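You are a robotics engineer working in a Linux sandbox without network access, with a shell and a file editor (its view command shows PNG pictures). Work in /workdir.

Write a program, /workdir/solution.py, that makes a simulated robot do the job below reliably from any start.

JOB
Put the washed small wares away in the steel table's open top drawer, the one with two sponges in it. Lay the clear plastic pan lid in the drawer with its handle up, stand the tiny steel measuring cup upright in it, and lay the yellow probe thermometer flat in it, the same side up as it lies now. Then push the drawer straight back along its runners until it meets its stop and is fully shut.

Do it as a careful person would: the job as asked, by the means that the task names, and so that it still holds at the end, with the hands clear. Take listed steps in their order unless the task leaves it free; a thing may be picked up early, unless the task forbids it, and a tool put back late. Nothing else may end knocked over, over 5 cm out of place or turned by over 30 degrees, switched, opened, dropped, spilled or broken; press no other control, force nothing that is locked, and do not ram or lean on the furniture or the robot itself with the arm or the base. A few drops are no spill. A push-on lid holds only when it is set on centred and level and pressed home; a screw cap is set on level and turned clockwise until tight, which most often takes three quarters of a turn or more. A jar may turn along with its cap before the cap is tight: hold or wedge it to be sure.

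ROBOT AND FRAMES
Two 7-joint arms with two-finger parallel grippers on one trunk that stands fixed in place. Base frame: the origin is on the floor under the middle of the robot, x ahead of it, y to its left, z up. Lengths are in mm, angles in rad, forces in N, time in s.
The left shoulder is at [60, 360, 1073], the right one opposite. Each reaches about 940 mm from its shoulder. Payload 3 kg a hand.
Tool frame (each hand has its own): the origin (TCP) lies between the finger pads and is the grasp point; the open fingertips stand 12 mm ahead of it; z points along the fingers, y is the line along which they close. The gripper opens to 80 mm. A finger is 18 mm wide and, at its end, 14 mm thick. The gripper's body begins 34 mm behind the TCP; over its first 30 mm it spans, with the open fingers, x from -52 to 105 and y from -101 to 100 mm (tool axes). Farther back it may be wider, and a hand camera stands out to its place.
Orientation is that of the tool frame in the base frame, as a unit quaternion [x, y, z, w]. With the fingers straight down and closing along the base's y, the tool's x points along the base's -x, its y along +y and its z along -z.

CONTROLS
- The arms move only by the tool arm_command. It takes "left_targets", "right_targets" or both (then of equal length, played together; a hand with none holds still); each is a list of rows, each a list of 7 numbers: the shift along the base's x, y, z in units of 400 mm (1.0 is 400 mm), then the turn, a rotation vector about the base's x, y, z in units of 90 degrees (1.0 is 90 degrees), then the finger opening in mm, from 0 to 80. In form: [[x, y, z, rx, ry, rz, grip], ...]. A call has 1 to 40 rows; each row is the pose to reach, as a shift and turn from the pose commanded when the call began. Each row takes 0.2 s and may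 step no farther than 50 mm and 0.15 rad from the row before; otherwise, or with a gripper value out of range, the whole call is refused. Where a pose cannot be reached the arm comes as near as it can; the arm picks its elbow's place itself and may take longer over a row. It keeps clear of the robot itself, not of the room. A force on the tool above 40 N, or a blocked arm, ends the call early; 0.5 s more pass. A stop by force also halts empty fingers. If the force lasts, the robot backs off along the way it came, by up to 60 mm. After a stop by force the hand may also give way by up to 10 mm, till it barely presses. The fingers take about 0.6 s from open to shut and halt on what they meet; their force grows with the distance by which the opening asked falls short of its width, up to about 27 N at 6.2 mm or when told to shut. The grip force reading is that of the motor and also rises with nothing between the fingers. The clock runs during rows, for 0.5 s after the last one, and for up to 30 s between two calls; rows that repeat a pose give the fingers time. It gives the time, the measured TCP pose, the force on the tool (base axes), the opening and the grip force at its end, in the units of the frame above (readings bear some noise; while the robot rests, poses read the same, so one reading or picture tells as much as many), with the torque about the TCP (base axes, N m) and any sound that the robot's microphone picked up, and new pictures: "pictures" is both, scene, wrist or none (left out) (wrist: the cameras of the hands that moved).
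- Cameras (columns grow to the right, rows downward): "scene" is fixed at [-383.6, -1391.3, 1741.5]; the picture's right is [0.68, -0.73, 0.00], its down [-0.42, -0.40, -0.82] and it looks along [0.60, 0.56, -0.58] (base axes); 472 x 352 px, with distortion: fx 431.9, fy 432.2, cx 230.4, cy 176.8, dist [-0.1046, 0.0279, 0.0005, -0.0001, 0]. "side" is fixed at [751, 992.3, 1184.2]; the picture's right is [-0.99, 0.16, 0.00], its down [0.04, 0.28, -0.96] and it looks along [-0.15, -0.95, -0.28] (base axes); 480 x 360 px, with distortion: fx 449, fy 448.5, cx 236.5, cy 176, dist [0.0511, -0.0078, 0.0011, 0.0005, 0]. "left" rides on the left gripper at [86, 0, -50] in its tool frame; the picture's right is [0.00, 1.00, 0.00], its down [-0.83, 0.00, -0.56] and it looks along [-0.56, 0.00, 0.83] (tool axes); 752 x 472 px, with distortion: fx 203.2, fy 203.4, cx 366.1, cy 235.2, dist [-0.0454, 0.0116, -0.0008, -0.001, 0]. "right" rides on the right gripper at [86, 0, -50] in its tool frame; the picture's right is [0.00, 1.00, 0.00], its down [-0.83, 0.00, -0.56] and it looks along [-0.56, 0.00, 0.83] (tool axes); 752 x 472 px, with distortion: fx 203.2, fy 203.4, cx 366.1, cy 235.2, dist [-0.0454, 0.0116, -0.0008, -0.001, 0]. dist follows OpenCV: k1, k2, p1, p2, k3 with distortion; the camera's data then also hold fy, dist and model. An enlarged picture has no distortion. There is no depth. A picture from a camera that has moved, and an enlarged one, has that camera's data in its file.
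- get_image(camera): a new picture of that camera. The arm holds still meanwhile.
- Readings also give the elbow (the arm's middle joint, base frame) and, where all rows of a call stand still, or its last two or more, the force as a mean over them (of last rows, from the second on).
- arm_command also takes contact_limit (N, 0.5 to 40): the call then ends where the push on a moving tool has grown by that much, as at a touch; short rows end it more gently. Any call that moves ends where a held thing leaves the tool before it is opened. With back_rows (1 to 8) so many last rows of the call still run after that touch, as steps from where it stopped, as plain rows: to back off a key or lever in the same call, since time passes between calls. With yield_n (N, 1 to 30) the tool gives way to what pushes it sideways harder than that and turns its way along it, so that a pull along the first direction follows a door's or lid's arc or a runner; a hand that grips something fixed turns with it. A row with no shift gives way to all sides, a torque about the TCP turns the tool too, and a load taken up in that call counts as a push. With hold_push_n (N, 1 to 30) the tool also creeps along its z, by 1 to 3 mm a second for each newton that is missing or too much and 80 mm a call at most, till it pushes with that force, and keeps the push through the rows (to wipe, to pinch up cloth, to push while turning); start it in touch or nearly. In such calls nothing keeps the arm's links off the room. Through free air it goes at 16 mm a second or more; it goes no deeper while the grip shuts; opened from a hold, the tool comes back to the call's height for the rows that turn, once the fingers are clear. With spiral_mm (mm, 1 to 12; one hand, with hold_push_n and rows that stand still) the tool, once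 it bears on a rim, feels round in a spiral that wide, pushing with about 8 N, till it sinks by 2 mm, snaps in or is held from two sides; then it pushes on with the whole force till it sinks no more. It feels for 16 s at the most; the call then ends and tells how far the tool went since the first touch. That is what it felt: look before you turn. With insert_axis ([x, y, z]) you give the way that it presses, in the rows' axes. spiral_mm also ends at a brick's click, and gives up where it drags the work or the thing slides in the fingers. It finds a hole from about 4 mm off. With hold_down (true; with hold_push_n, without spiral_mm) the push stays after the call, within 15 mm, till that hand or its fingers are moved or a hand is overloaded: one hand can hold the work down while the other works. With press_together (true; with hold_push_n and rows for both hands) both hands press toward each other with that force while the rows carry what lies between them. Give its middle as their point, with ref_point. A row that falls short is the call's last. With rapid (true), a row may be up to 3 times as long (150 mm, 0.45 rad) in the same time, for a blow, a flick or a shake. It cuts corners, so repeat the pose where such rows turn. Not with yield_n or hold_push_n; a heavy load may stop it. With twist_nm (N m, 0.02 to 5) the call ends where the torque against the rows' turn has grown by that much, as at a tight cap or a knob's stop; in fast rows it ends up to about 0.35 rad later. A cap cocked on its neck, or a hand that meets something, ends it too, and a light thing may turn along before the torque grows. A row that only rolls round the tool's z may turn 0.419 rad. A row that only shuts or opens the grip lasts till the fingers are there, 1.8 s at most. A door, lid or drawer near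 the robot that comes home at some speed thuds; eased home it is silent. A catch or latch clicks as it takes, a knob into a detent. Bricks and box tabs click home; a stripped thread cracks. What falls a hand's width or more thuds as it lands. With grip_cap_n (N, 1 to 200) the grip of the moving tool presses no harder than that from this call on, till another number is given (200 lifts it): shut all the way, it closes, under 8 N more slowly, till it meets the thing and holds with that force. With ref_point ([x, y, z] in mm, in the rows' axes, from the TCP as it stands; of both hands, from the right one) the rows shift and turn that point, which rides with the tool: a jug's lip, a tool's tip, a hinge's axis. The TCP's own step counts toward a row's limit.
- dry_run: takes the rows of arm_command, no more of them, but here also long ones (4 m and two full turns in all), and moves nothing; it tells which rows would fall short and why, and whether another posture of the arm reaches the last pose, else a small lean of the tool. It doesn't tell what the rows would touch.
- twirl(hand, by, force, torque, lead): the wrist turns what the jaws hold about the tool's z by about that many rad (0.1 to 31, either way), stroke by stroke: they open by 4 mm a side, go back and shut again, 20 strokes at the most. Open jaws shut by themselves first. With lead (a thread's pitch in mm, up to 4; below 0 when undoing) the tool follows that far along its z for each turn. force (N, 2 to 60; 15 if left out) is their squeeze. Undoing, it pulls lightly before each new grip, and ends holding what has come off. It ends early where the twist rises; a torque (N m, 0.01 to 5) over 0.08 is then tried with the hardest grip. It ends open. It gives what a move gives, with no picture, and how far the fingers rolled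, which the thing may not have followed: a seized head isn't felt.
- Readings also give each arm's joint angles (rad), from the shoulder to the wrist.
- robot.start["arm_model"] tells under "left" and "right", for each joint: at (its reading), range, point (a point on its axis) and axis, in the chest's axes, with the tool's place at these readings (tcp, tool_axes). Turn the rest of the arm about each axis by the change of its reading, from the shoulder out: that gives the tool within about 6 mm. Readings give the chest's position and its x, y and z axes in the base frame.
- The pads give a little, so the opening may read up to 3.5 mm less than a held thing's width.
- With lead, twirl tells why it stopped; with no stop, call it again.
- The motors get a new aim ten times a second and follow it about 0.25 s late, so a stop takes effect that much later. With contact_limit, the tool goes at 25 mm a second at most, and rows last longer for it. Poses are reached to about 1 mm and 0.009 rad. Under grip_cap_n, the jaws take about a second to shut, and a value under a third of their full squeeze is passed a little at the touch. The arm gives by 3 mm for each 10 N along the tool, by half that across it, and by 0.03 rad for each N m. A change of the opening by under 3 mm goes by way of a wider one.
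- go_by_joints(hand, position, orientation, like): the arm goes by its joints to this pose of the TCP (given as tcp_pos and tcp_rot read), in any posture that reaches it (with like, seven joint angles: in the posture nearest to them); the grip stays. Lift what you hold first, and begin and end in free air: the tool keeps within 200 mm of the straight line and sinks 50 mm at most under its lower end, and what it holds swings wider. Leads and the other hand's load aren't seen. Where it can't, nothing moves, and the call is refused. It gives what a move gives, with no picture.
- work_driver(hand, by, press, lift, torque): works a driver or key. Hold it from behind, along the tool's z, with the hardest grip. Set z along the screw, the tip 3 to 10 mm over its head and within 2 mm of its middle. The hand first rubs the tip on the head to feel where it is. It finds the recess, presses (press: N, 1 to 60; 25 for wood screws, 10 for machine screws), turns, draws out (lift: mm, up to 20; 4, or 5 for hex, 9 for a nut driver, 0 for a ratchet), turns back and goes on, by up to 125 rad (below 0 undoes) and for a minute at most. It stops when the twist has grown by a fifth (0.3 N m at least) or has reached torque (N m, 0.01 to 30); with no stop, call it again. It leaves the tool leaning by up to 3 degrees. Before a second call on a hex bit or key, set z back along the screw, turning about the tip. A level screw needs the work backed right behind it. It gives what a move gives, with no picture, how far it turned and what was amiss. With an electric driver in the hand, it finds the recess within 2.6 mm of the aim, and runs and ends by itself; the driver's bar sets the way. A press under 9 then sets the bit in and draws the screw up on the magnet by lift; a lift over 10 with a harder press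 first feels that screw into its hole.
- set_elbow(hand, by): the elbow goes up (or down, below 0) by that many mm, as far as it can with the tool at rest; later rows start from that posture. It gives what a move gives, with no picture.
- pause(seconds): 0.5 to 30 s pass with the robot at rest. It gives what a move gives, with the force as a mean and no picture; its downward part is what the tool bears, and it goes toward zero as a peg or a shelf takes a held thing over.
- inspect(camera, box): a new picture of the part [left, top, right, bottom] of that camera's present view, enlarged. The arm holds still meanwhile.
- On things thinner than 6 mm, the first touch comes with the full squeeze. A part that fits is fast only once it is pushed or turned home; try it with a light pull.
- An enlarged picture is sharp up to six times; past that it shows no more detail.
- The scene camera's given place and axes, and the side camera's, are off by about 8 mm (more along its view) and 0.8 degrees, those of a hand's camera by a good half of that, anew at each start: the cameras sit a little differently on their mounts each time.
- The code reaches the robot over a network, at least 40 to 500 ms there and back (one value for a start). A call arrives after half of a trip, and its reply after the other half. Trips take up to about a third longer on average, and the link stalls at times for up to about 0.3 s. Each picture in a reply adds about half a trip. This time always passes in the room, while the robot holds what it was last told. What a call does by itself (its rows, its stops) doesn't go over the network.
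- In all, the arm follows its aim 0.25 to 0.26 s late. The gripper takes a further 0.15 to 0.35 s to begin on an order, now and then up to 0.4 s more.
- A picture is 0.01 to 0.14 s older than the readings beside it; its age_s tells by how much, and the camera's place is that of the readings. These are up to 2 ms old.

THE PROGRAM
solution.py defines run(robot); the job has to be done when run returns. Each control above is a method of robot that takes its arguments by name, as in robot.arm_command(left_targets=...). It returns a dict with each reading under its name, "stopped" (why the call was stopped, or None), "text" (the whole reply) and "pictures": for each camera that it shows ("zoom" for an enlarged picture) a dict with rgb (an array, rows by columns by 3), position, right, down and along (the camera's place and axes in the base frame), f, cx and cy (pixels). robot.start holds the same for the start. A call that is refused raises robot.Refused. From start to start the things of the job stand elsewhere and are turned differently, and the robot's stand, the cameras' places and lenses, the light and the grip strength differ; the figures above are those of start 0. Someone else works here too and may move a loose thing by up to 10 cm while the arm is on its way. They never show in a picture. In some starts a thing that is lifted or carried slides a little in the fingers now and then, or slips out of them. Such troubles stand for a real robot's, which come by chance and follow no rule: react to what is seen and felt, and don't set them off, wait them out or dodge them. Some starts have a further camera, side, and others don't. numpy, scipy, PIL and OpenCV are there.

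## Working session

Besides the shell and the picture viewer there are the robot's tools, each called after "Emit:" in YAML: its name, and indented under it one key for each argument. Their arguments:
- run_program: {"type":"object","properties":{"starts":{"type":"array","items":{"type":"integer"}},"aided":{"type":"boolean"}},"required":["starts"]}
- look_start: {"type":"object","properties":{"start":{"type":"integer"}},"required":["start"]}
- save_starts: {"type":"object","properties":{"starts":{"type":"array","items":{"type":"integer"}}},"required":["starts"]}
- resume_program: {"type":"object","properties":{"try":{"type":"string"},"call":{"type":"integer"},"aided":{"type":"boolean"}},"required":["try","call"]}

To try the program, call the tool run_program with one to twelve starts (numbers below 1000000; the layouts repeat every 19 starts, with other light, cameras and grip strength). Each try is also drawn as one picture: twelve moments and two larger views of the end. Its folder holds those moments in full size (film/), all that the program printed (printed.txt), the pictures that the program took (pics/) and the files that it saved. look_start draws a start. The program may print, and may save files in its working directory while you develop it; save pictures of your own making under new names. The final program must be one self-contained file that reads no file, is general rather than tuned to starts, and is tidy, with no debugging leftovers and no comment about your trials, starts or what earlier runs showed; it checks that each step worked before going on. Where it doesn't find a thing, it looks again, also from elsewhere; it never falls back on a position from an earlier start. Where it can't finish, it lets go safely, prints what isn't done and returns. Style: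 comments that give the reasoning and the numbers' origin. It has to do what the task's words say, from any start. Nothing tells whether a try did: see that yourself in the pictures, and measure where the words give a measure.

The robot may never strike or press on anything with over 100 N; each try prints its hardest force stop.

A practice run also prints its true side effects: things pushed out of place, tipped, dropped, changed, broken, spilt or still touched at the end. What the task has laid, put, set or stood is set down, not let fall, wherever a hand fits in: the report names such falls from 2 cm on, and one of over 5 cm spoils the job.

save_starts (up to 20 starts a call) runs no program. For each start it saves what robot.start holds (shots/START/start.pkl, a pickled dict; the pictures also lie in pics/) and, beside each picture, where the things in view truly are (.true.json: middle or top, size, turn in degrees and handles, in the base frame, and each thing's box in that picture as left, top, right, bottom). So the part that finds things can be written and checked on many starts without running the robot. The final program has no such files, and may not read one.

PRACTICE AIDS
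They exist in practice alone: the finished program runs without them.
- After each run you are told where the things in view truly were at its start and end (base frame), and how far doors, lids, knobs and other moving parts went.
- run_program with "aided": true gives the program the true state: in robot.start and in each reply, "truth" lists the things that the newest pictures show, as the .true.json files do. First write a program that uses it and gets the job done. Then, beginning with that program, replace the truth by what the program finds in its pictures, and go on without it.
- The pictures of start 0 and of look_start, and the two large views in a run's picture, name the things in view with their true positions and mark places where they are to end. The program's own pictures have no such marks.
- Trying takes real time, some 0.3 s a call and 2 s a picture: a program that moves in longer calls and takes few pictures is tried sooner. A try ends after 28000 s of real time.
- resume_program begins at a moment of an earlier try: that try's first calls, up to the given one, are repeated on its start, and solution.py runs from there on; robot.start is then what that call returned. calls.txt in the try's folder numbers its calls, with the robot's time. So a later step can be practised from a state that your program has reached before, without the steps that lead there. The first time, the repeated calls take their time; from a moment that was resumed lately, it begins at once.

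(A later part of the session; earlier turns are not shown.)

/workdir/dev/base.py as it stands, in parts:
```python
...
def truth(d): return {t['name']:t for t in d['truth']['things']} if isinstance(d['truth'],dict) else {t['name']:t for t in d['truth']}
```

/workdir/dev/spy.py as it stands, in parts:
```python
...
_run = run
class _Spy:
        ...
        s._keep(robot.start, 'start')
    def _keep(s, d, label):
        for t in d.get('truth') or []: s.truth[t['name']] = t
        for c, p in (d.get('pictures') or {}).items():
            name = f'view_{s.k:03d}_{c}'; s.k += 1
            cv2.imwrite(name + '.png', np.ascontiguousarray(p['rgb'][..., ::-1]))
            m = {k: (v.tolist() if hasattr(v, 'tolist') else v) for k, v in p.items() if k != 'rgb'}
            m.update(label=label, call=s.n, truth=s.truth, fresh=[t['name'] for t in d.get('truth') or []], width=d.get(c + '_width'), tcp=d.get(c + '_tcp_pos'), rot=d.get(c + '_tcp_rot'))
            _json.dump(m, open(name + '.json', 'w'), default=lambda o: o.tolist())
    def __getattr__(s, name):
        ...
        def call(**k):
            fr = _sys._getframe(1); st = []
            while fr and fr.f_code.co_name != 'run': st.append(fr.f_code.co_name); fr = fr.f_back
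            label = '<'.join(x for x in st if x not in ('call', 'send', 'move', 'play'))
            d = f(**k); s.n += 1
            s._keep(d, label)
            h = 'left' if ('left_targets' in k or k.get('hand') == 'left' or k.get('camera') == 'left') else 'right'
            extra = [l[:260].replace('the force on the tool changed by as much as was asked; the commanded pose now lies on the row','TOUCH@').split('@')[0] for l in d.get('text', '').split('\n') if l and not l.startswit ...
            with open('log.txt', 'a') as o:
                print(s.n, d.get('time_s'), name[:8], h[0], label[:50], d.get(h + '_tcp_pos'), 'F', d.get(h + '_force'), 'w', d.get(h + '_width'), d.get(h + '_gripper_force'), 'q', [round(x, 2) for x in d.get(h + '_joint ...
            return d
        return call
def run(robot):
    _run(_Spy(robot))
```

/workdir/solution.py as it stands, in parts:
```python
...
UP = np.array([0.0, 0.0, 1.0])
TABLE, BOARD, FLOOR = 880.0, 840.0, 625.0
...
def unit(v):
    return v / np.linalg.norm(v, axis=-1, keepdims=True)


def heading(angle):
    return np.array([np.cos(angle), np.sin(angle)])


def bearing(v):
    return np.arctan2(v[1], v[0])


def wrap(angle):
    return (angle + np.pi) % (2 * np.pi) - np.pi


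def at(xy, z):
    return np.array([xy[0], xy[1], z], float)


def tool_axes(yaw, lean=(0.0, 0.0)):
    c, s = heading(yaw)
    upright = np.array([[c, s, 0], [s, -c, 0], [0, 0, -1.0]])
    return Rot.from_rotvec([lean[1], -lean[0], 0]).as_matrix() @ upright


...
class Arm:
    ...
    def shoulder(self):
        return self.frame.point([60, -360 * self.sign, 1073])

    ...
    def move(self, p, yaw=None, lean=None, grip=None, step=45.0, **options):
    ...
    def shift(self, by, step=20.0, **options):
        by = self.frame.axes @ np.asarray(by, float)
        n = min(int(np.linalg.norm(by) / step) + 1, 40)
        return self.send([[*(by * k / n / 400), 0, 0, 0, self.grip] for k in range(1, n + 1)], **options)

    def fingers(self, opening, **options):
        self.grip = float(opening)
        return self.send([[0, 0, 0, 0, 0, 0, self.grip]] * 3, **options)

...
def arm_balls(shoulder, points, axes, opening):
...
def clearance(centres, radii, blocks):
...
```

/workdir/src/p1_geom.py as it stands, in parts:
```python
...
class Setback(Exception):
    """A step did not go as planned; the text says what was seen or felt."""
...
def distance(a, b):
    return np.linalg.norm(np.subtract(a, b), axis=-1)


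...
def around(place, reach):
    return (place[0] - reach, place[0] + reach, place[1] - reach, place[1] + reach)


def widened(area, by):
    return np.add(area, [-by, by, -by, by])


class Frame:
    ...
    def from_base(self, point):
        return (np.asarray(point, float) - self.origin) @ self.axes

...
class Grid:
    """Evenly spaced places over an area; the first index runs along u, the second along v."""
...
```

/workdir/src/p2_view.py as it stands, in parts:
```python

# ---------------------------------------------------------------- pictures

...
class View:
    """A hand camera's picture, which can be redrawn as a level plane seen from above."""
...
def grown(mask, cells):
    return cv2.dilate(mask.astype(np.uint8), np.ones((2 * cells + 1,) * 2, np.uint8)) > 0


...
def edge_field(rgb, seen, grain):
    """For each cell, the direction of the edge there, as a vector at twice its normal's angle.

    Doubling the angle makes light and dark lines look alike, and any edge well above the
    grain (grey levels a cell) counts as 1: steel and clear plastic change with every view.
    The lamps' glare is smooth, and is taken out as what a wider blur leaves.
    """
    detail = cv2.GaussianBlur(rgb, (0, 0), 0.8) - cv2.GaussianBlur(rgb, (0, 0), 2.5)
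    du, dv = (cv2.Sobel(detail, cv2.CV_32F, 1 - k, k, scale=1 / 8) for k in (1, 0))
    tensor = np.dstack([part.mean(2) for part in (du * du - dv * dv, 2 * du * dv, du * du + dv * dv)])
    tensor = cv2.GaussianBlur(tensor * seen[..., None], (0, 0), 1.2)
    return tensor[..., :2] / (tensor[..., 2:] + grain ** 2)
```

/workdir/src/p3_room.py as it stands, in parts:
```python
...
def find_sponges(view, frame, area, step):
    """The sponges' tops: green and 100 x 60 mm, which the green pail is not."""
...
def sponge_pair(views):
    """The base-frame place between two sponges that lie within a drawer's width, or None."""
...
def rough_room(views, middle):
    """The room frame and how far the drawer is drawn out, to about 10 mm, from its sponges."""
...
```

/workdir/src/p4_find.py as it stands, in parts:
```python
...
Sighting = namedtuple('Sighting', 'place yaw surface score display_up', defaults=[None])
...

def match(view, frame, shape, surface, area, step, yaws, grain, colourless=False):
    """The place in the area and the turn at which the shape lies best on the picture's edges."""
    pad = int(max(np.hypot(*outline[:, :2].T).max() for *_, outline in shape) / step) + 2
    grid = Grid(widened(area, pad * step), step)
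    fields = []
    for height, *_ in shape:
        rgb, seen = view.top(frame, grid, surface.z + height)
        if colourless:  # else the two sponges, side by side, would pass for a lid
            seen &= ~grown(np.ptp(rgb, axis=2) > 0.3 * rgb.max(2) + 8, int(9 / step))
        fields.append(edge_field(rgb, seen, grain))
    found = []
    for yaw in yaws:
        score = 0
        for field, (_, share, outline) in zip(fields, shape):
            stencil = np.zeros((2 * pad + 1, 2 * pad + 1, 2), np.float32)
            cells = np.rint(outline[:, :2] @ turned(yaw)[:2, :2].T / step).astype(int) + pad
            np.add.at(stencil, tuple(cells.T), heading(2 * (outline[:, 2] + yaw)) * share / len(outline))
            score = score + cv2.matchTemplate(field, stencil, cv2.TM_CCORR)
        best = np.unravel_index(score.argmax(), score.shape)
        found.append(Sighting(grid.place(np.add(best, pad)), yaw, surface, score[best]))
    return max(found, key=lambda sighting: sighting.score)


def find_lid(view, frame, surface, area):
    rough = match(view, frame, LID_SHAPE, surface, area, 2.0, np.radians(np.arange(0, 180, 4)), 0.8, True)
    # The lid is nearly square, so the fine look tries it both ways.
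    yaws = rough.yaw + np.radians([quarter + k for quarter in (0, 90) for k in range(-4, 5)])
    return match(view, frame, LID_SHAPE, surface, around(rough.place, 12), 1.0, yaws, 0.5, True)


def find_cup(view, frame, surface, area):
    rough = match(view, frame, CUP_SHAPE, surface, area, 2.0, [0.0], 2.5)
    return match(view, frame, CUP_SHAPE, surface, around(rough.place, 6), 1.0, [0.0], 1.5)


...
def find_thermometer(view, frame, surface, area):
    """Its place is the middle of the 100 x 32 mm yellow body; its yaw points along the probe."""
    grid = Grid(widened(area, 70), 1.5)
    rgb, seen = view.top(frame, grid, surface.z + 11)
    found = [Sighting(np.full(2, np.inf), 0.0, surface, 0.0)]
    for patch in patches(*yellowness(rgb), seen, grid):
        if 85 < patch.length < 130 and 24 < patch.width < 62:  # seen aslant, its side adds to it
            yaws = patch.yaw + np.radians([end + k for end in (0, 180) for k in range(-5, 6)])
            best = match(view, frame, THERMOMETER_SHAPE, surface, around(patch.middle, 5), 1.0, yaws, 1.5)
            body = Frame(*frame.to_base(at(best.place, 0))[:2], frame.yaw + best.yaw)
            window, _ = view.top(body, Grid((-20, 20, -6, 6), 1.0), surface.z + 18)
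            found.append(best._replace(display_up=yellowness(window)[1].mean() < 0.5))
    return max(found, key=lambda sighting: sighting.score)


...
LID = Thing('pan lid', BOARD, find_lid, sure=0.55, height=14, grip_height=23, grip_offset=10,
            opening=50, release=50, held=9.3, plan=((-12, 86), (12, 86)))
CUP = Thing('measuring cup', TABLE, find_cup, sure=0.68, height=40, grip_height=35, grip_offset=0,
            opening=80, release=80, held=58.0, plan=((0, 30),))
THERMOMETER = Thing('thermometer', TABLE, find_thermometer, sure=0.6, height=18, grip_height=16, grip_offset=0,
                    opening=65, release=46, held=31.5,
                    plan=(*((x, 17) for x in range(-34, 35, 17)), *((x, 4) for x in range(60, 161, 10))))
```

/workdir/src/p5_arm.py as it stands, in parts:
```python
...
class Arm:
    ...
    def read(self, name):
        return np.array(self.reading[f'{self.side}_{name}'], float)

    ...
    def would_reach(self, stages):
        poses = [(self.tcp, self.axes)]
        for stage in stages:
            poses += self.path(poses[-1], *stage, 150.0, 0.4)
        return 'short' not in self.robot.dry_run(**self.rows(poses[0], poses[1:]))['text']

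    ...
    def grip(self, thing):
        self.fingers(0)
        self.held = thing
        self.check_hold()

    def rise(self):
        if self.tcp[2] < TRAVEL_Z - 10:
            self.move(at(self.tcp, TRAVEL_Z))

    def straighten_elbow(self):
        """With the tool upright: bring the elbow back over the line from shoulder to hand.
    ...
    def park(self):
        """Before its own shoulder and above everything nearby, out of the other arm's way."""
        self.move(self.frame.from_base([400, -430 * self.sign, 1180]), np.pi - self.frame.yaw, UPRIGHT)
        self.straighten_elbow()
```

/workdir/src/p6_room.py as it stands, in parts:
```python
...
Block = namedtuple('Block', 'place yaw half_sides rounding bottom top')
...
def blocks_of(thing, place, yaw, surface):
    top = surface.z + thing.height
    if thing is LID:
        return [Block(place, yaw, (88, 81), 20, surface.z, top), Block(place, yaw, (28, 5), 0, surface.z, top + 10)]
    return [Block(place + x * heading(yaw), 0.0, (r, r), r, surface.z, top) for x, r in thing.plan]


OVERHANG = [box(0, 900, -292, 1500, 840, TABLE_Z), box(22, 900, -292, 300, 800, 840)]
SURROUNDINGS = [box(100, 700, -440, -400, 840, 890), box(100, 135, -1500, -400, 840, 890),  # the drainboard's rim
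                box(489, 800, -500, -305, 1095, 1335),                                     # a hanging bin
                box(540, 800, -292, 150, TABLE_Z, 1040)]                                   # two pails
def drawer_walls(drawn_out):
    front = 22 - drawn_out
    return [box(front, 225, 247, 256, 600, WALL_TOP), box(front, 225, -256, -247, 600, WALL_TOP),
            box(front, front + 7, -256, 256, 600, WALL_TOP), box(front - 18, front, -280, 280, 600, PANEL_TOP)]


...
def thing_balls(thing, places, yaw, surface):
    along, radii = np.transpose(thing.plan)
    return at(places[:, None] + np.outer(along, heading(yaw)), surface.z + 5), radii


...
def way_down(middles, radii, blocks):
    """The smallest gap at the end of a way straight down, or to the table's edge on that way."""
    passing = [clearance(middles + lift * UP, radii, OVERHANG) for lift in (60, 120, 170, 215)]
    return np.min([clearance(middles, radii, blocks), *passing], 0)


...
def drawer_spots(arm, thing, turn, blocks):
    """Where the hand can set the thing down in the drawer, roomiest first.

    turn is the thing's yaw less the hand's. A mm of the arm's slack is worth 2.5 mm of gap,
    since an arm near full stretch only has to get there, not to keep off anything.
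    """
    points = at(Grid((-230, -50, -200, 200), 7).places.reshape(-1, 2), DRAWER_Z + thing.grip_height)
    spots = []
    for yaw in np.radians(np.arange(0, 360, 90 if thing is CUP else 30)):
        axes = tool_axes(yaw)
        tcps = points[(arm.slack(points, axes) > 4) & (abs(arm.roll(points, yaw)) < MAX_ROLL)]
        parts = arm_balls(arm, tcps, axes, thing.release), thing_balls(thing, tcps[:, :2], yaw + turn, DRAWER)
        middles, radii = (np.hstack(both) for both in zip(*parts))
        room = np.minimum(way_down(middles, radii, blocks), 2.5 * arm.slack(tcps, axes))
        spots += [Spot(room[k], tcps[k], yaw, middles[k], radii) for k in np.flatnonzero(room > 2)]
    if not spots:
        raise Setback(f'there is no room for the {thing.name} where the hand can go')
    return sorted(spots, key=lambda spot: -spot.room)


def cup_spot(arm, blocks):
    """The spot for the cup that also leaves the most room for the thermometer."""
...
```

```bash
cd /workdir && python3 - <<'EOF'
s=open('src/p2_view.py').read()
s=s.replace("""    The lamps' glare is smooth, and is taken out as what a wider blur leaves.
    \"\"\"
    detail = cv2.GaussianBlur(rgb, (0, 0), 0.8) - cv2.GaussianBlur(rgb, (0, 0), 2.5)
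    du, dv = (cv2.Sobel(detail, cv2.CV_32F, 1 - k, k, scale=1 / 8) for k in (1, 0))
""","""    \"\"\"
    smooth = cv2.GaussianBlur(rgb, (0, 0), 0.8)
    du, dv = (cv2.Sobel(smooth, cv2.CV_32F, 1 - k, k, scale=1 / 8) for k in (1, 0))
""")
open('src/p2_view.py','w').write(s)
s=open('src/p4_find.py').read()
s=s.replace("yaws, grain, colourless=False):","yaws, grain, faint=False):")
s=s.replace("""        if colourless:  # else the two sponges, side by side, would pass for a lid
            seen &= ~grown(np.ptp(rgb, axis=2) > 0.3 * rgb.max(2) + 8, int(9 / step))
""","""        if faint:  # thin colourless lines: leave out the sponges and the lamps' smooth glare
            seen &= ~grown(np.ptp(rgb, axis=2) > 0.3 * rgb.max(2) + 8, int(9 / step))
            rgb = rgb - cv2.GaussianBlur(rgb, (0, 0), 2.4)
""")
s=s.replace("0.8, True)","0.8, faint=True)").replace("1.0, yaws, 0.5, True)","1.0, yaws, 0.8)")
s=s.replace("area, 2.0, [0.0], 2.5)","area, 2.0, [0.0], 4.0)").replace("6), 1.0, [0.0], 1.5)","6), 1.0, [0.0], 2.5)").replace("1.0, yaws, 1.5)","1.0, yaws, 2.5)")
open('src/p4_find.py','w').write(s)
EOF
cat > src/p7_job.py <<'EOF'


# ---------------------------------------------------------------- the job

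LOOK_LEAN = 0.85   # the camera points 0.59 rad back at the fingers; so it looks 0.26 rad outward
MAX_LEAN = 0.82    # with more, the hand's body would meet the table before the fingers grip
TRIES = 8          # for each thing; bringing it nearer and every slip take one

Stance = namedtuple('Stance', 'tcp yaw lean')


class Job:
    def __init__(self, robot):
        self.robot = robot
        self.arm, self.left = Arm(robot, 'right'), Arm(robot, 'left')
        self.mount_error = np.zeros(6)
        self.drawn_out = None
        self.sponges = []
        self.seen = {}          # for each thing that the hand doesn't hold, its last sighting
        self.display_up = None  # the thermometer as it lay at first
        self.turn = 0.0         # the held thing's yaw less the hand's

    # ------------------------------------------------------------ looking

    def look(self):
        picture = self.robot.get_image(camera='right')['pictures']['right']
        return View(picture, self.arm.read('width'), self.mount_error)

    def find_sponge_pair(self):
        start = self.robot.start
        middle = sponge_pair([View(start['pictures'][side], start[f'{side}_width']) for side in ('right', 'left')])
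        # Else look around from the height at which the hands start, which is above everything.
        for place in ((450, -150), (350, -500), (350, 150)):
            if middle is None:
                self.arm.move(at(place, 1150), self.arm.outward(place) + np.pi, UPRIGHT)
                middle = sponge_pair([self.look()])
        if middle is None:
            raise Setback('no drawer with two sponges is in sight')
        return middle

    def find_drawer(self):
        arm = self.arm
        middle = self.find_sponge_pair()
        outward = arm.outward(middle)
        # From 250 mm short of the sponges the hand is over the drawer, whichever way that runs.
        for short, height in ((250, 1040), (190, 1000), (300, 1090)):
            views = []
            for roll, lean in ((-1.4, 0), (0, 0), (1.6, 0), (3.1, 0.5)):
                arm.move(at(middle - short * heading(outward), height), outward + np.pi + roll, lean * heading(outward))
                if not views:
                    arm.straighten_elbow()
                views.append(self.look())
            frame, drawn_out = rough_room(views, middle)
            error = np.zeros(6)
            for _ in range(2):
                frame, drawn_out, error, sound = fit_room(views, frame, drawn_out, error)
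            if sound:
                arm.frame = self.left.frame = frame
                self.drawn_out, self.mount_error = drawn_out, error
                for view in views:
                    self.note_sponges(view)
                return
        raise Setback("the drawer's edges could not be made out")

    def note_sponges(self, view):
        found = find_sponges(view, self.arm.frame, (-self.drawn_out, 130, -260, 260), 2.0)
        if len(found) == 2:
            self.sponges = [Block(p.middle, p.yaw, (51, 32), 0, DRAWER_Z, SPONGE_TOP) for p in found]

    def obstacles(self, but):
        things = [block for thing, seen in self.seen.items() if thing != but.name
                  for block in blocks_of(THINGS[thing], seen.place, seen.yaw, seen.surface)]
        return OVERHANG + SURROUNDINGS + drawer_walls(self.drawn_out) + self.sponges + things

    def look_over(self, surface, target):
        arm = self.arm
        arm.rise()
        if surface is DRAWER:  # from the front, to see in under the table's edge
            arm.move(at(target, TRAVEL_Z), np.pi, UPRIGHT)
        else:                  # aslant, which puts the lamps' glare nearer than the target
            outward = heading(arm.outward(target))
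            arm.move(at(target - 170 * outward, 1060), bearing(outward), LOOK_LEAN * outward)
        view = self.look()
        if surface is DRAWER:
            self.note_sponges(view)
        return view

    def sight(self, thing, view, surface, area):
        """The thing as the view shows it in the area, or None.

        A weak match still counts if the best one in the whole area is where the thing last was.
        """
        new, old = thing.find(view, self.arm.frame, surface, area), self.seen.get(thing.name)
        if new.score > thing.sure:
            self.seen[thing.name] = new
            return new
        if old and old.surface is surface and distance(new.place, old.place) < 10:
            return old
        return None

    def search(self, thing, first):
        self.seen.pop(thing.name, None)
        for surface in dict.fromkeys((first, DRAWER, TABLE, thing.home)):
            for target in surface.lookouts:
                view = self.look_over(surface, target)
                seen = self.sight(thing, view, surface, surface.area)
                if seen:
                    if thing is CUP and surface is TABLE:  # the cup may have to be set down beside it
                        self.sight(THERMOMETER, view, surface, surface.area)
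                    return seen
        return None

    def look_again(self, thing):
        """The thing near where it last was: someone may have moved it by 10 cm."""
        old = self.seen[thing.name]
        return self.sight(thing, self.look(), old.surface, around(old.place, 130))

    # ------------------------------------------------------------ taking a thing

    def upright_stance(self, thing, seen):
        """The grip from above that has the most room and the least roll, or None."""
        arm, blocks, options = self.arm, self.obstacles(thing), []
        for yaw in seen.yaw + np.arange(0, 2 * np.pi, np.pi / 6 if thing is CUP else np.pi):
            # The lid is held a little toward the camera, so it reaches farther into the drawer.
            tcp = at(seen.place + thing.grip_offset * heading(yaw), seen.surface.z + thing.grip_height)
            axes, roll = tool_axes(yaw), abs(arm.roll(tcp, yaw))
            balls = arm_balls(arm, tcp[None], axes, thing.opening)
            room = (way_down(*balls, blocks) if seen.surface is DRAWER else clearance(*balls, blocks))[0]
            if arm.slack(tcp, axes) > 8 and roll < MAX_ROLL and room > 2:
                options.append((min(room, 15) - 3 * roll, Stance(tcp, yaw, UPRIGHT)))
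        return max(options, key=lambda option: option[0])[1] if options else None

    def leaning_stance(self, thing, seen):
        """Leaning outward just enough to grip the far cup, or to press on a far flat thing."""
        arm, z = self.arm, seen.surface.z
        yaw = arm.outward(seen.place)
        outward = heading(yaw)
        for lean in np.linspace(0.2, MAX_LEAN, 32):
            c, s = heading(lean)
            if thing is CUP:
                tcp = at(seen.place - 4 * s * outward, z + 33)
            else:  # a fingertip's lowest corner on the lid's plate or on the thermometer's body
                spot = at(seen.place - 50 * outward, z + 4) if thing is LID else at(seen.place, z + thing.height)
                tcp = spot + at((9 * c - 12 * s) * outward, 12 * c + 9 * s)
            slack = arm.slack(tcp, tool_axes(yaw, lean * outward))
            if slack > 10:
                break
        if slack < -12:
            raise Setback(f'the {thing.name} lies out of reach')
        return Stance(tcp, yaw, lean * outward)

    def approach(self, thing):
        """Bring the open fingers to 40 mm from the thing, looking again on the way."""
        arm = self.arm
        for _ in range(4):
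            seen = self.seen[thing.name]
            tcp, yaw, lean = self.upright_stance(thing, seen) or self.leaning_stance(thing, seen)
            if seen.surface is DRAWER and lean.any():
                raise Setback(f'the hand has no room to grip the {thing.name} in the drawer')
            back = -tool_axes(yaw, lean)[:, 2]
            arm.rise()
            arm.opening = 80.0
            arm.move(np.maximum(tcp + 110 * back, [-np.inf, -np.inf, TRAVEL_Z]), yaw, lean)
            if not lean.any():
                arm.straighten_elbow()
                arm.opening = thing.opening
            for gap in (110, 40):
                if distance(arm.tcp, tcp + gap * back) > 15:
                    arm.move(tcp + gap * back, yaw, lean, step=30)
                new = self.look_again(thing)
                if new is None:
                    raise Setback(f'the {thing.name} is no longer to be seen where it was')
                moved, turn = new.place - seen.place, wrap(2 * (new.yaw - seen.yaw)) / 2
                if np.linalg.norm(moved) > 12 or abs(turn) > 0.2:
                    break
                seen, tcp, yaw = new, tcp + at(moved, 0), yaw + (0 if lean.any() else turn)
            else:
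                return Stance(tcp, yaw, lean)
        raise Setback(f'the {thing.name} is in another place at every look')

    def close_on(self, thing, stance):
        arm = self.arm
        if arm.move(*stance, step=5, feel=6) and distance(arm.tcp, stance.tcp) > 6:
            raise Setback(f'the fingers met something on their way to the {thing.name}')
        arm.grip(thing)
        self.turn = self.seen.pop(thing.name).yaw - stance.yaw

    def nearer_place(self, thing, seen):
        """The nearest place that the upright hand reaches, clear of the edges and other things."""
        radius = {LID.name: 125, CUP.name: 70, THERMOMETER.name: 75}[thing.name]
        places = Grid(widened(seen.surface.area, -radius), 5).places.reshape(-1, 2)
        points = at(places, seen.surface.z + thing.grip_height)
        others = [block for block in self.obstacles(thing) if block.bottom == seen.surface.z < block.top]
        good = (self.arm.slack(points, tool_axes(0)) > 25) & (clearance(points[:, None], 60, others) > 0)
        good &= clearance(at(places, 1200)[:, None], 150, SURROUNDINGS) > 0  # the wrist, by the hanging bin
        if not good.any():
            raise Setback(f'there is no free place nearby for the {thing.name}')
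        return places[good][distance(places[good], seen.place).argmin()]

    def bring_nearer(self, thing, stance):
        arm, seen = self.arm, self.seen[thing.name]
        goal = self.nearer_place(thing, seen)
        way, back = at(goal - seen.place, 0), -tool_axes(*stance[1:])[:, 2]
        if thing is CUP:  # 25 mm up, it passes over the thermometer
            self.close_on(thing, stance)
            arm.move(stance.tcp + 25 * UP + 8 * unit(way), step=8)
            arm.move(stance.tcp + 25 * UP + way, step=20)
            self.set_down(thing, stance.tcp + way)
        else:  # a flat thing slides on the steel more easily than under the rubber fingertips
            arm.fingers(0)
            arm.move(stance.tcp + 14 * UP, step=15)
            if not arm.move(stance.tcp - 10 * UP, step=2, feel=4):
                raise Setback(f'the fingertips did not meet the {thing.name}')
            arm.shift(-1.2 * UP)  # the hand eases off after a touch; this is some 4 N again
            arm.shift(way, step=10)
            arm.shift(25 * UP)
            arm.opening = 80.0
        arm.shift(90 * back)
        self.seen[thing.name] = seen._replace(place=goal)
        if not self.look_again(thing):
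            raise Setback(f'the {thing.name} is not where it was brought')

    # ------------------------------------------------------------ laying it in

    def set_down(self, thing, tcp):
        """Lower the held thing till it bears on the surface under it, and let go."""
        arm = self.arm
        # 3 N is over the force's noise, and levels a thing that has tipped in the fingers.
        if not arm.move(tcp - 10 * UP, step=2, feel=3):
            raise Setback(f'the {thing.name} met nothing to stand on')
        if arm.tcp[2] > tcp[2] + 4:  # early: make sure that it is more than a brush
            arm.move(tcp - 10 * UP, step=2, feel=5)
        if arm.tcp[2] > tcp[2] + 14:
            raise Setback(f'the {thing.name} came down on something')
        arm.fingers(thing.release)

    def lid_spot(self):
        """The TCP for the lid: as far in as the hand gets, in the free lane nearest the right wall."""
        tcps = at(Grid((-66, -66, -122, 122), 4).places[0], DRAWER_Z + LID.grip_height)
        blocks = self.obstacles(LID)
        hand = arm_balls(self.arm, tcps, tool_axes(np.pi), LID.release)
        lid = thing_balls(LID, tcps[:, :2] + (LID.grip_offset, 0), 0.0, DRAWER)
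        room = np.minimum(clearance(*hand, blocks), clearance(*lid, blocks))
        room[self.arm.slack(tcps, tool_axes(np.pi)) < 2] = 0
        if room.max() <= 2:
            raise Setback('there is no room for the pan lid where the hand can go')
        return tcps[np.minimum(room, 8).argmax()]

    def lay_in(self, thing):
        arm, blocks = self.arm, self.obstacles(thing)
        if thing is LID:  # it goes down clear of the table's edge, then in under it
            tcp, yaw = self.lid_spot(), np.pi
            entry = np.array([-125, tcp[1]])
        else:
            spot = cup_spot(arm, blocks) if thing is CUP else drawer_spots(arm, thing, self.turn, blocks)[0]
            tcp, yaw, entry = spot.tcp, spot.yaw, spot.tcp[:2]
        if arm.tcp[2] < TRAVEL_Z - 30:
            arm.shift(25 * UP, step=10)
        arm.rise()
        # Keep over the steel, not the floor, and do the turning there.
        if arm.tcp[1] < TABLE.area[2] - 100:
            arm.move((190, -380, TRAVEL_Z))
        if arm.tcp[0] > 0:
            arm.move((110, -190, TRAVEL_Z), yaw, UPRIGHT)
            arm.straighten_elbow()
        arm.move(at(entry, TRAVEL_Z), yaw, UPRIGHT)
        arm.move(at(entry, 780))
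        if arm.move(tcp + 28 * UP, step=25):
            raise Setback('')
        self.set_down(thing, tcp)
        place = arm.tcp[:2] - thing.grip_offset * heading(yaw)
        self.seen[thing.name] = Sighting(place, yaw + self.turn, DRAWER, 0.0)
        arm.shift((thing.height + 20) * UP, step=15)
        if thing is LID:
            self.slide_lid_back(tcp[1])

    def slide_lid_back(self, v):
        """Push the lid in under the table, which frees the floor that the hand can get at."""
        arm = self.arm
        start = np.array([-161, v, DRAWER_Z + 16])  # the open fingers just before its near edge
        blocks = self.obstacles(LID)

        def room(lean):  # leaning toward the front takes the wrist away from the panel
            axes = tool_axes(np.pi, (lean, 0))
            gap = clearance(*arm_balls(arm, start[None], axes, LID.release), blocks)[0]
            return min(gap, 2 * arm.slack(start, axes), 22) + lean

        lean = max(np.arange(0, -0.4, -0.02), key=room)
        if room(lean) < 4:
            return
        arm.move(start + 40 * UP, np.pi, (lean, 0))
        if not arm.move(start, step=4, feel=5):
            arm.move((-62, v, start[2] - 1), np.pi, UPRIGHT, step=6, feel=8)
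            self.seen[LID.name] = self.seen[LID.name]._replace(place=arm.tcp[:2] + (97, 0))
        arm.move((-120, v, DRAWER_Z + 75), np.pi, UPRIGHT)

    def put_away(self, thing):
        """Returns what is amiss with the thing in the end, or None."""
        arm, where, amiss = self.arm, thing.home, None
        for _ in range(TRIES):
            try:
                if not arm.held:
                    seen = self.search(thing, where) if where else self.seen[thing.name]
                    if seen is None:
                        return f'the {thing.name} was not found'
                    if self.display_up is None:
                        self.display_up = seen.display_up
                    if seen.surface is DRAWER and not self.upright_stance(thing, seen):
                        break  # it lies in the drawer as it should, where the hand can't better it
                    stance = self.approach(thing)
                    if stance.lean.any():
                        self.bring_nearer(thing, stance)
                        where = None
                        continue
                    self.close_on(thing, stance)
                self.lay_in(thing)
                arm.rise()
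                if not self.look_again(thing) and not self.search(thing, DRAWER):
                    return f'the {thing.name} was let go in the drawer but is not to be seen lying right'
                if self.seen[thing.name].surface is DRAWER:
                    break
                where = None
            except Setback as setback:
                amiss = str(setback)
                print(f'Setback: {amiss}.')
                where = DRAWER if arm.tcp[0] < 0 else TABLE if arm.tcp[1] > -350 or thing is not LID else BOARD
                self.back_off()
        else:
            return f'the {thing.name} is not in the drawer ({amiss})'
        if self.seen[thing.name].display_up not in (None, self.display_up):
            return f'the {thing.name} lies the other side up'
        return None

    def back_off(self):
        arm = self.arm
        try:
            if not arm.held:
                arm.fingers(max(arm.opening, 50))
            arm.rise()
            if not arm.held:
                arm.fingers(80)
        except Setback as setback:
            print(f'Setback: {setback}.')

    # ------------------------------------------------------------ shutting the drawer

    def push_stages(self, v):
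        """Over the panel, before it, half way and nearly home, for fingertips that push at v.

        The fingers go down nearly upright, and lean more as the drawer goes in, so that the
        hand keeps off the table's edge. They push 25 to 50 mm under the panel's top, over the handle.
        """
        before = -self.drawn_out - 28
        return [Stance(np.array([u, v, z]), np.pi, np.array([lean, 0])) for u, z, lean in (
            (before, TRAVEL_Z, 0.2), (before, 800, 0.2), (-150, 800, 0.45), (-24, 772, 1.05), (3, 772, 1.05))]

    def shut_drawer(self):
        self.arm.rise()
        self.arm.park()
        # As near the middle as either arm manages; a shoulder nearer than 380 mm cramps the arm.
        for v, arm in [(v, arm) for v in (0, -60, 60, -120, 120) for arm in (self.left, self.arm)]:
            over, before, *pushing, home = stages = self.push_stages(v)
            if distance(before.tcp[:2], arm.shoulder[:2]) > 380 and arm.would_reach(stages):
                break
        else:
            raise Setback('neither arm can follow the drawer all the way')
        arm.opening = 0.0
        arm.move(*over)
        try:
            arm.move(*before)
            if not arm.move(before.tcp + (50, 0, 0), step=3, feel=2.5):
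                print('The first touch on the drawer was not felt.')
            # The runners take about 3.5 N; at 12 N something is in the way.
            for stage in pushing:
                if arm.move(*stage, step=5, feel=12):
                    raise Setback('the drawer is caught on something')
            # The stop is hard, so the last of the way goes at 3 mm a second. A second push
            # that ends at the same place shows that it was the stop.
            ends = []
            while len(ends) < 2 or abs(ends[-1] - ends[-2]) > 1.5:
                if len(ends) == 4 or not arm.move(home.tcp, step=0.6, feel=9):
                    raise Setback("the drawer's stop was not felt")
                ends.append(arm.tcp[0])
            if ends[-1] < -16:  # on the shut panel the TCP stands at about u = -10
                raise Setback('the drawer stops short of shut')
        finally:
            arm.move(arm.tcp + (-45, 0, 10), step=15)
            arm.move(at((min(arm.tcp[0], -170), v), TRAVEL_Z), np.pi, UPRIGHT)
            arm.opening = 80.0
            arm.park()


THINGS = {thing.name: thing for thing in (LID, CUP, THERMOMETER)}


def run(robot):
    job = Job(robot)
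    job.left.park()
    job.find_drawer()
    for thing in THINGS.values():
        amiss = job.put_away(thing)
        if amiss:
            print(f'Not done: {amiss}.')
    job.shut_drawer()
EOF
python3 - <<'EOF'
s=open('/workdir/dev/spy.py').read()
s=s.replace("def run(robot):\n    _run(_Spy(robot))","""_NAMES={'pan lid':'clear pan lid','measuring cup':'tiny measuring cup','thermometer':'probe thermometer'}
def _note(*a):
    with open('log.txt','a') as o: print('   #',*a,file=o)
_sight=Job.sight
def _sight2(self,thing,view,surface,area):
    box=[]
    def find(*a):
        box.append(thing.find(*a));return box[0]
    r=_sight(self,thing._replace(find=find),view,surface,area);n=box[0];t=self.robot.truth.get(_NAMES[thing.name]);x=''
    if t:
        F=self.arm.frame;p=F.from_base(t['centre']);y=np.radians(t['yaw'])-F.yaw
        if thing.name=='thermometer': p[:2]-=55*heading(y)
        x=f"truth {p.round()} {np.degrees(wrap(y)):.0f} tilt {t['tilt']}"
    _note('sight',thing.name,int(surface.z),n.place.round(),round(np.degrees(wrap(n.yaw))),f'{n.score:.2f}',n.display_up,'OK' if r is n else 'weak' if r else 'NONE',x)
    return r
Job.sight=_sight2
_fit=fit_room
def fit_room(*a):
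    r=_fit(*a);_note('fit',r[0].origin.round(1),round(np.degrees(r[0].yaw),2),round(r[1],1),r[2][:3].round(1),np.degrees(r[2][3:]).round(2),r[3]);return r
_print=print
def print(*a,**k):
    _print(*a,**k)
    if 'file' not in k: _note('PRINT',*a)
def run(robot):
    _run(_Spy(robot))""")
s=s.replace("('call', 'send', 'move', 'play')","('call', 'send', 'move', 'play', 'put_away', 'shift', '_sight2')")
s=s.replace("            with open('log.txt', 'a') as o:\n                print(s.n","            if name == 'get_image':\n                return d\n            with open('log.txt', 'a') as o:\n                print(s.n")
s=s.replace("""            s._keep(d, label)
            h =""","""            s._keep(d, label)
            h =""").replace("width=d.get(c + '_width'), tcp=d.get(c + '_tcp_pos'), rot=d.get(c + '_tcp_rot'))","width=s.last.get(c + '_width'), tcp=s.last.get(c + '_tcp_pos'), rot=s.last.get(c + '_tcp_rot'))")
s=s.replace("    def _keep(s, d, label):\n","    def _keep(s, d, label):\n        if 'right_width' in d: s.last = d\n")
open('/workdir/dev/spy.py','w').write(s)
EOF
cat > build.sh <<'EOF'
cd /workdir; cat src/p*.py > v/clean.py; if [ "$1" = clean ]; then cp v/clean.py solution.py; else cat v/clean.py dev/spy.py > solution.py; fi; python3 -c "import solution" && wc -l solution.py
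EOF
sh build.sh
```

```text
1148 solution.py
```

Emit:
run_program:
  starts: [19,34]
  aided: true

```text
start 19: the program crashed; ended at 214 s after 104 calls; force stops 0; side effects: none; picture: runs/010_start19/film.png
truly, at the start (base frame, mm): clear pan lid middle [391.0, -1013.0, 852.0], turned 147.0 degrees; landing table top drawer tray top [606.0, -171.0, 625.0], turned -135.0 degrees; tiny measuring cup middle [718.0, -640.0, 900.0], turned 152.0 degrees; probe thermometer middle [820.0, -530.0, 889.0], turned 133.0 degrees; landing table top drawer middle [535.0, -100.0, 685.0], slid to 330.0 (shut 0.0, open 440.0)
truly, at the end (base frame, mm): clear pan lid middle [768.0, -507.0, 636.0], turned 135.0 degrees; tiny measuring cup middle [669.0, -340.0, 644.0], turned -178.0 degrees; probe thermometer middle [734.0, -304.0, 633.0], turned 135.0 degrees; landing table top drawer middle [738.0, -303.0, 685.0], slid to 43.2 (shut 0.0, open 440.0)
truly, parts that move: landing table top drawer slides from 0 (shut) to 440 (open) mm: 330 at the start, 43.2 to 330 on the way, 43.2 at the end; landing table middle drawer slides from 0 (shut) to 440 (open) mm: -0 at the start, -0 to -0 on the way, -0 at the end; sanitizer pail bail turns from 0 (shut) to 220 (open) degrees: -0 at the start, -0 to -0 on the way, -0 at the end; suds pail bail turns from 0 (shut) to 220 (open) degrees: -0 at the start, -0 to -0 on the way, -0 at the end
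Traceback (most recent call last):
  File "solution.py", line 1148, in run
    _run(_Spy(robot))
    ~~~~^^^^^^^^^^^^^
  File "solution.py", line 1089, in run
    job.shut_drawer()
    ~~~~~~~~~~~~~~~^^
  File "solution.py", line 1061, in shut_drawer
    raise Setback('the drawer is caught on something')
<run_path>.Setback: the drawer is caught on something

start 34: the program crashed; ended at 298 s after 172 calls; force stops 0; side effects: none; picture: runs/010_start34/film.png
truly, at the start (base frame, mm): clear pan lid middle [830.0, -700.0, 852.0], turned 144.0 degrees; landing table top drawer tray top [550.0, 108.0, 625.0], turned -90.0 degrees; tiny measuring cup middle [834.0, -56.0, 900.0], turned 86.0 degrees; probe thermometer middle [668.0, -108.0, 889.0], turned 70.0 degrees; landing table top drawer middle [449.0, 107.0, 685.0], slid to 330.0 (shut 0.0, open 440.0)
truly, at the end (base frame, mm): clear pan lid middle [830.0, -700.0, 852.0], turned 144.0 degrees; landing table top drawer tray top [768.0, 108.0, 625.0], turned -90.0 degrees; tiny measuring cup middle [834.0, -56.0, 900.0], turned 86.0 degrees; probe thermometer middle [700.0, 105.0, 633.0], turned 60.0 degrees; landing table top drawer middle [667.0, 107.0, 685.0], slid to 112.1 (shut 0.0, open 440.0)
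truly, parts that move: landing table top drawer slides from 0 (shut) to 440 (open) mm: 330 at the start, 112.1 to 330 on the way, 112.1 at the end; sanitizer pail bail turns from 0 (shut) to 220 (open) degrees: -0 at the start, -0 to -0 on the way, -0 at the end; landing table middle drawer slides from 0 (shut) to 440 (open) mm: -0 at the start, -0 to -0 on the way, -0 at the end
Setback: there is no free place nearby for the pan lid.
Setback: there is no free place nearby for the pan lid.
Setback: there is no free place nearby for the pan lid.
Setback: there is no free place nearby for the pan lid.
Setback: there is no free place nearby for the pan lid.
Setback: there is no free place nearby for the pan lid.
Setback: there is no free place nearby for the pan lid.
Setback: there is no free place nearby for the pan lid.
Not done: the pan lid is not in the drawer (there is no free place nearby for the pan lid).
Setback: the right arm fell short of its aim.
Setback: the right arm fell short of its aim.
Setback: the right arm fell short of its aim.
Setback: the right arm fell short of its aim.
Setback: the right arm fell short of its aim.
Setback: the right arm fell short of its aim.
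Setback: the right arm fell short of its aim.
Setback: the right arm fell short of its aim.
Not done: the measuring cup is not in the drawer (the right arm fell short of its aim).
Traceback (most recent call last):
  File "solution.py", line 1148, in run
    _run(_Spy(robot))
    ~~~~^^^^^^^^^^^^^
  File "solution.py", line 1089, in run
    job.shut_drawer()
    ~~~~~~~~~~~~~~~^^
  File "solution.py", line 1061, in shut_drawer
    raise Setback('the drawer is caught on something')
<run_path>.Setback: the drawer is caught on something
```

```bash
cd /workdir && wc -l src/*.py && cat > lg.py <<'EOF'
import sys,re,glob
f=glob.glob(f'runs/{sys.argv[1]}*/log.txt')[0];a,b=int(sys.argv[2]),int(sys.argv[3]);full=len(sys.argv)>4
n=0
for l in open(f):
    m=re.match(r'(\d+) ',l)
    if m:n=int(m.group(1))
    if a<=n<=b:
        if not full: l=re.sub(r' q \[.*?\] E \[.*?\]','',l)
        l=re.sub(r'(-?\d{3,})\.\d',r'\1',l)
        print(re.sub(r' +',' ',l.rstrip().replace('arm_comm ','').replace(', ',' '))[:260])
EOF
python3 lg.py 010_start19 0 200
```

```text
  106 src/p1_geom.py
   95 src/p2_view.py
  110 src/p3_room.py
   95 src/p4_find.py
  171 src/p5_arm.py
  108 src/p6_room.py
  404 src/p7_job.py
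 1089 total
1 4.2 l park [400 428 1183] F [0.5 -0.1 0.3] w 79.9 0.0
2 6.6 go_by_jo l straighten_elbow<park [400 428 1183] F [-0.6 0.7 -0.5] w 79.9 0.0
3 9.7 r find_drawer [393 -130 1038] F [-1.5 0.5 -0.2] w 80.0 0.1
4 11.8 go_by_jo r straighten_elbow<find_drawer [393 -130 1038] F [-0.3 -0.6 -0.2] w 80.0 0.1
6 14.8 r find_drawer [394 -129 1040] F [0.0 -0.6 -0.7] w 80.0 0.0
8 18.1 r find_drawer [394 -128 1039] F [0.4 0.6 -0.1] w 80.0 0.1
10 21.4 r find_drawer [394 -128 1039] F [0.2 0.3 0.4] w 80.0 0.0
 # fit [ 628 -192 0. ] 3159 332 [ 2.1 7. -2.1] [ 0.94 -0.01 -0.22] True
 # fit [ 628 -192 0. ] 3159 332 [ 2. 7.2 -1.9] [ 0.96 0.01 -0.23] True
12 27.0 r look_over<search [336 -817 1059] F [-0.4 -0.2 -0.3] w 80.0 0.0
 # sight pan lid 840 [ 406. -749.] 12 0.92 None OK truth [ 410. -750. 852.] -168 tilt 0
14 33.4 r approach [384 -1003 973] F [0.5 -1.2 0.0] w 80.0 0.1
15 38.4 go_by_jo r straighten_elbow<approach [383 -1003 973] F [0.5 0.5 0.9] w 80.0 0.0
 # sight pan lid 840 [ 409. -750.] 11 0.93 None OK truth [ 410. -750. 852.] -168 tilt 0
17 40.4 r approach [379 -1007 901] F [-0.6 -0.1 0.6] w 50.0 0.1
 # sight pan lid 840 [ 410. -749.] 12 0.73 None OK truth [ 410. -750. 852.] -168 tilt 0
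19 43.5 r close_on [386 -1007 864] F [-0.2 0.5 0.3] w 50.0 0.0
20 45.1 r fingers<grip<close_on [386 -1007 864] F [-0.4 -0.9 0.2] w 9.3 41.0
21 46.2 r lay_in [385 -1006 889] F [0.3 0.2 -1.4] w 9.3 40.6
22 47.2 r rise<lay_in [385 -1005 963] F [0.3 0.0 -1.0] w 9.3 41.0
23 49.9 r lay_in [498 -595 964] F [-0.1 -0.4 -0.3] w 9.3 40.9
24 51.8 r lay_in [568 -408 966] F [0.6 -1.1 -1.1] w 9.3 40.9
25 53.7 r lay_in [452 -190 967] F [0.3 -1.9 -1.6] w 9.3 41.2
26 55.3 r lay_in [453 -190 778] F [0.1 0.2 -0.8] w 9.3 40.4
27 56.8 r lay_in [498 -233 677] F [0.1 0.3 -0.7] w 9.3 40.8
28 60.7 r set_down<lay_in [495 -231 648] F [0.1 -0.2 0.2] w 9.3 41.3 the right wrist leant on something up to 6 N stopped in row 16 (right hand): TOUCH
29 62.2 r fingers<set_down<lay_in [495 -232 648] F [0.3 0.2 0.8] w 49.7 0.1
30 63.4 r lay_in [495 -230 680] F [-0.3 0.0 0.0] w 49.7 0.1
31 64.5 r slide_lid_back<lay_in [426 -165 681] F [0.5 -0.2 -0.5] w 49.7 0.0
32 67.3 r slide_lid_back<lay_in [430 -166 641] F [-0.2 0.2 -0.9] w 49.7 0.1
33 71.7 r slide_lid_back<lay_in [498 -234 641] F [0.8 -0.2 0.3] w 49.7 0.0
34 72.9 r slide_lid_back<lay_in [455 -194 699] F [-0.6 -0.3 -0.5] w 49.7 0.1
35 74.9 r rise [458 -194 964] F [-0.2 0.1 0.5] w 49.7 0.2
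 # sight pan lid 625 [ 36. -124.] 0 0.83 None OK truth [ 34. -124. 636.] 180 tilt 0
37 80.8 r look_over<search [529 -350 1032] F [-0.3 -0.2 0.0] w 49.7 0.0
38 83.2 r look_over<search [557 -415 1058] F [-0.4 -0.5 -0.1] w 49.7 0.1
 # sight measuring cup 880 [ 381. -256.] 0 0.85 None OK truth [ 379. -254. 900.] -163 tilt 0
 # sight thermometer 880 [ 429. -107.] -179 0.86 True OK truth [ 429. -107. 889.] 178 tilt 0
40 88.9 r approach [710 -631 1028] F [0.1 -0.9 0.0] w 79.6 0.1
41 89.7 r approach [717 -641 1027] F [-0.3 -0.2 0.1] w 79.6 0.0
42 92.1 go_by_jo r straighten_elbow<approach [717 -641 1027] F [0.7 0.5 0.1] w 79.6 0.1
 # sight measuring cup 880 [ 381. -250.] 0 0.84 None OK truth [ 379. -254. 900.] -163 tilt 0
44 93.4 r approach [723 -639 953] F [0.3 -0.5 0.9] w 79.6 0.0
 # sight measuring cup 880 [ 383. -248.] 0 0.84 None OK truth [ 379. -254. 900.] -163 tilt 0
46 95.8 r close_on [725 -636 915] F [-0.1 -0.4 0.0] w 79.6 0.0
47 97.5 r fingers<grip<close_on [725 -636 915] F [-0.6 0.1 -0.2] w 56.8 41.1
48 101 r lay_in [725 -637 941] F [0.3 -0.1 -0.8] w 56.8 41.5
49 102 r rise<lay_in [725 -639 964] F [0.3 0.7 -1.4] w 56.8 40.6
50 104 r lay_in [572 -401 967] F [-0.4 0.9 0.5] w 56.8 40.9
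51 106 r lay_in [472 -133 963] F [0.9 0.2 -0.4] w 56.8 41.1
52 108 r lay_in [474 -130 778] F [-0.4 -0.5 -0.4] w 56.8 41.2
53 109 r lay_in [472 -133 687] F [-0.3 -0.1 -0.6] w 56.8 41.4
54 113 r set_down<lay_in [471 -131 659] F [0.5 -0.7 -0.1] w 56.8 40.9 stopped in row 17 (right hand): TOUCH
55 115 r fingers<set_down<lay_in [471 -131 659] F [0.3 0.6 -0.6] w 79.7 0.0
56 116 r lay_in [470 -132 717] F [-0.5 1.1 0.3] w 79.7 0.1
57 118 r rise [473 -131 964] F [0.3 0.8 -1.0] w 79.7 0.1
 # sight measuring cup 625 [-155. -73.] 0 0.93 None OK truth [-154. -75. 644.] -133 tilt 0
59 123 r look_over<search [554 -414 1061] F [0.9 0.5 0.0] w 79.7 0.1
 # sight thermometer 880 [ 429. -106.] -179 0.89 True OK truth [ 429. -107. 889.] 178 tilt 0
61 126 r approach [844 -565 1022] F [-0.1 -0.3 1.2] w 79.7 0.1
 # sight thermometer 880 [ 427. -107.] 177 0.88 True OK truth [ 429. -107. 889.] 178 tilt 0
63 128 r approach [854 -569 950] F [0.4 -0.4 0.3] w 79.7 0.0
 # sight thermometer 880 [ 426. -107.] 179 0.90 True OK truth [ 429. -107. 889.] 178 tilt 0
65 130 r fingers<bring_nearer [854 -569 949] F [0.2 -0.7 -0.4] w 0.2 21.7
66 131 r bring_nearer [861 -569 924] F [1.1 0.0 -0.3] w 0.2 21.2
67 133 r bring_nearer [861 -572 911] F [0.0 -0.8 0.9] w 0.2 21.8 stopped in row 10 (right hand): TOUCH
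68 134 r bring_nearer [860 -571 911] F [-0.5 -0.6 2.3] w 0.2 21.5
69 136 r bring_nearer [818 -568 911] F [1.3 0.2 4.7] w 0.2 22.1
70 137 r bring_nearer [820 -569 934] F [-0.8 0.1 0.5] w 0.2 21.7
71 138 r bring_nearer [802 -565 1023] F [-0.2 0.1 -0.6] w 79.2 0.1
 # sight thermometer 880 [ 393. -133.] 177 0.90 True OK truth [ 396. -133. 889.] 178 tilt 0
73 143 r approach [811 -563 1010] F [-1.0 -0.8 -0.4] w 79.2 0.1
74 145 r approach [813 -562 1005] F [0.4 -0.1 0.0] w 79.2 0.1
75 147 go_by_jo r straighten_elbow<approach [813 -562 1005] F [0.1 0.5 0.1] w 79.2 0.0
 # sight thermometer 880 [ 397. -132.] 177 0.94 True OK truth [ 396. -133. 889.] 178 tilt 0
77 149 r approach [816 -566 934] F [0.5 -0.2 -0.9] w 65.2 0.1
 # sight thermometer 880 [ 400. -133.] 178 0.77 True OK truth [ 396. -133. 889.] 178 tilt 0
79 152 r close_on [818 -567 898] F [0.0 -0.3 0.0] w 65.2 0.1
80 153 r fingers<grip<close_on [819 -567 897] F [-0.1 0.2 0.9] w 31.3 40.7
81 156 r lay_in [818 -567 922] F [0.4 -0.6 -1.9] w 31.3 41.0
82 157 r rise<lay_in [820 -564 965] F [0.2 -0.4 -0.1] w 31.3 40.8
83 159 r lay_in [570 -404 961] F [0.2 0.8 -1.1] w 31.3 41.5
84 161 r lay_in [573 -143 967] F [-1.0 0.2 0.3] w 31.3 40.6
85 163 r lay_in [572 -143 780] F [-0.4 0.5 -0.4] w 31.3 41.5
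86 164 r lay_in [569 -139 667] F [0.4 -0.1 -0.4] w 31.3 40.9
87 168 r set_down<lay_in [571 -143 641] F [-0.5 0.5 -0.1] w 31.3 41.0 stopped in row 16 (right hand): TOUCH
88 169 r fingers<set_down<lay_in [572 -142 641] F [0.3 0.6 0.2] w 46.5 0.0
89 171 r lay_in [571 -141 679] F [0.1 -1.1 0.3] w 46.5 0.1
90 173 r rise [573 -144 966] F [1.1 0.6 0.3] w 46.5 0.1
 # sight thermometer 625 [-78. -4.] 179 0.95 True OK truth [-78. -4. 633.] 180 tilt 0
92 176 r park<shut_drawer [399 -428 1178] F [0.6 0.4 -0.1] w 46.5 0.1
93 177 go_by_jo r straighten_elbow<park<shut_drawer [398 -428 1178] F [0.6 -0.3 -0.6] w 46.5 0.1
94 None dry_run l would_reach<shut_drawer None F None w None None q [] E None every row is in reach
95 180 l shut_drawer [372 58.6 965] F [-0.3 -0.4 0.9] w 0.0 31.7
96 181 l shut_drawer [374 64.0 799] F [-0.3 0.7 0.2] w 0.0 32.0
97 184 l shut_drawer [390 45.7 800] F [0.3 -0.6 0.5] w 0.0 31.8 stopped in row 11 (left hand): TOUCH
98 189 l shut_drawer [465 -31.0 799] F [-3.0 2.3 1.7] w 0.0 31.7
99 193 l shut_drawer [521 -87.0 799] F [-2.5 2.7 -1.5] w 0.0 32.7
100 200 l shut_drawer [587 -153 778] F [0.1 -0.3 -1.0] w 0.0 32.1 stopped in row 21 (left hand): TOUCH
101 201 l shut_drawer [555 -121 789] F [-0.1 -0.2 -0.4] w 0.0 31.6
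102 204 l shut_drawer [506 -73.0 964] F [0.3 0.1 0.9] w 0.0 31.4
103 207 l park<shut_drawer [396 429 1178] F [0.1 0.4 0.8] w 79.9 0.0
104 213 go_by_jo l straighten_elbow<park<shut_drawer [396 430 1178] F [-0.1 0.7 0.2] w 79.9 0.1
```

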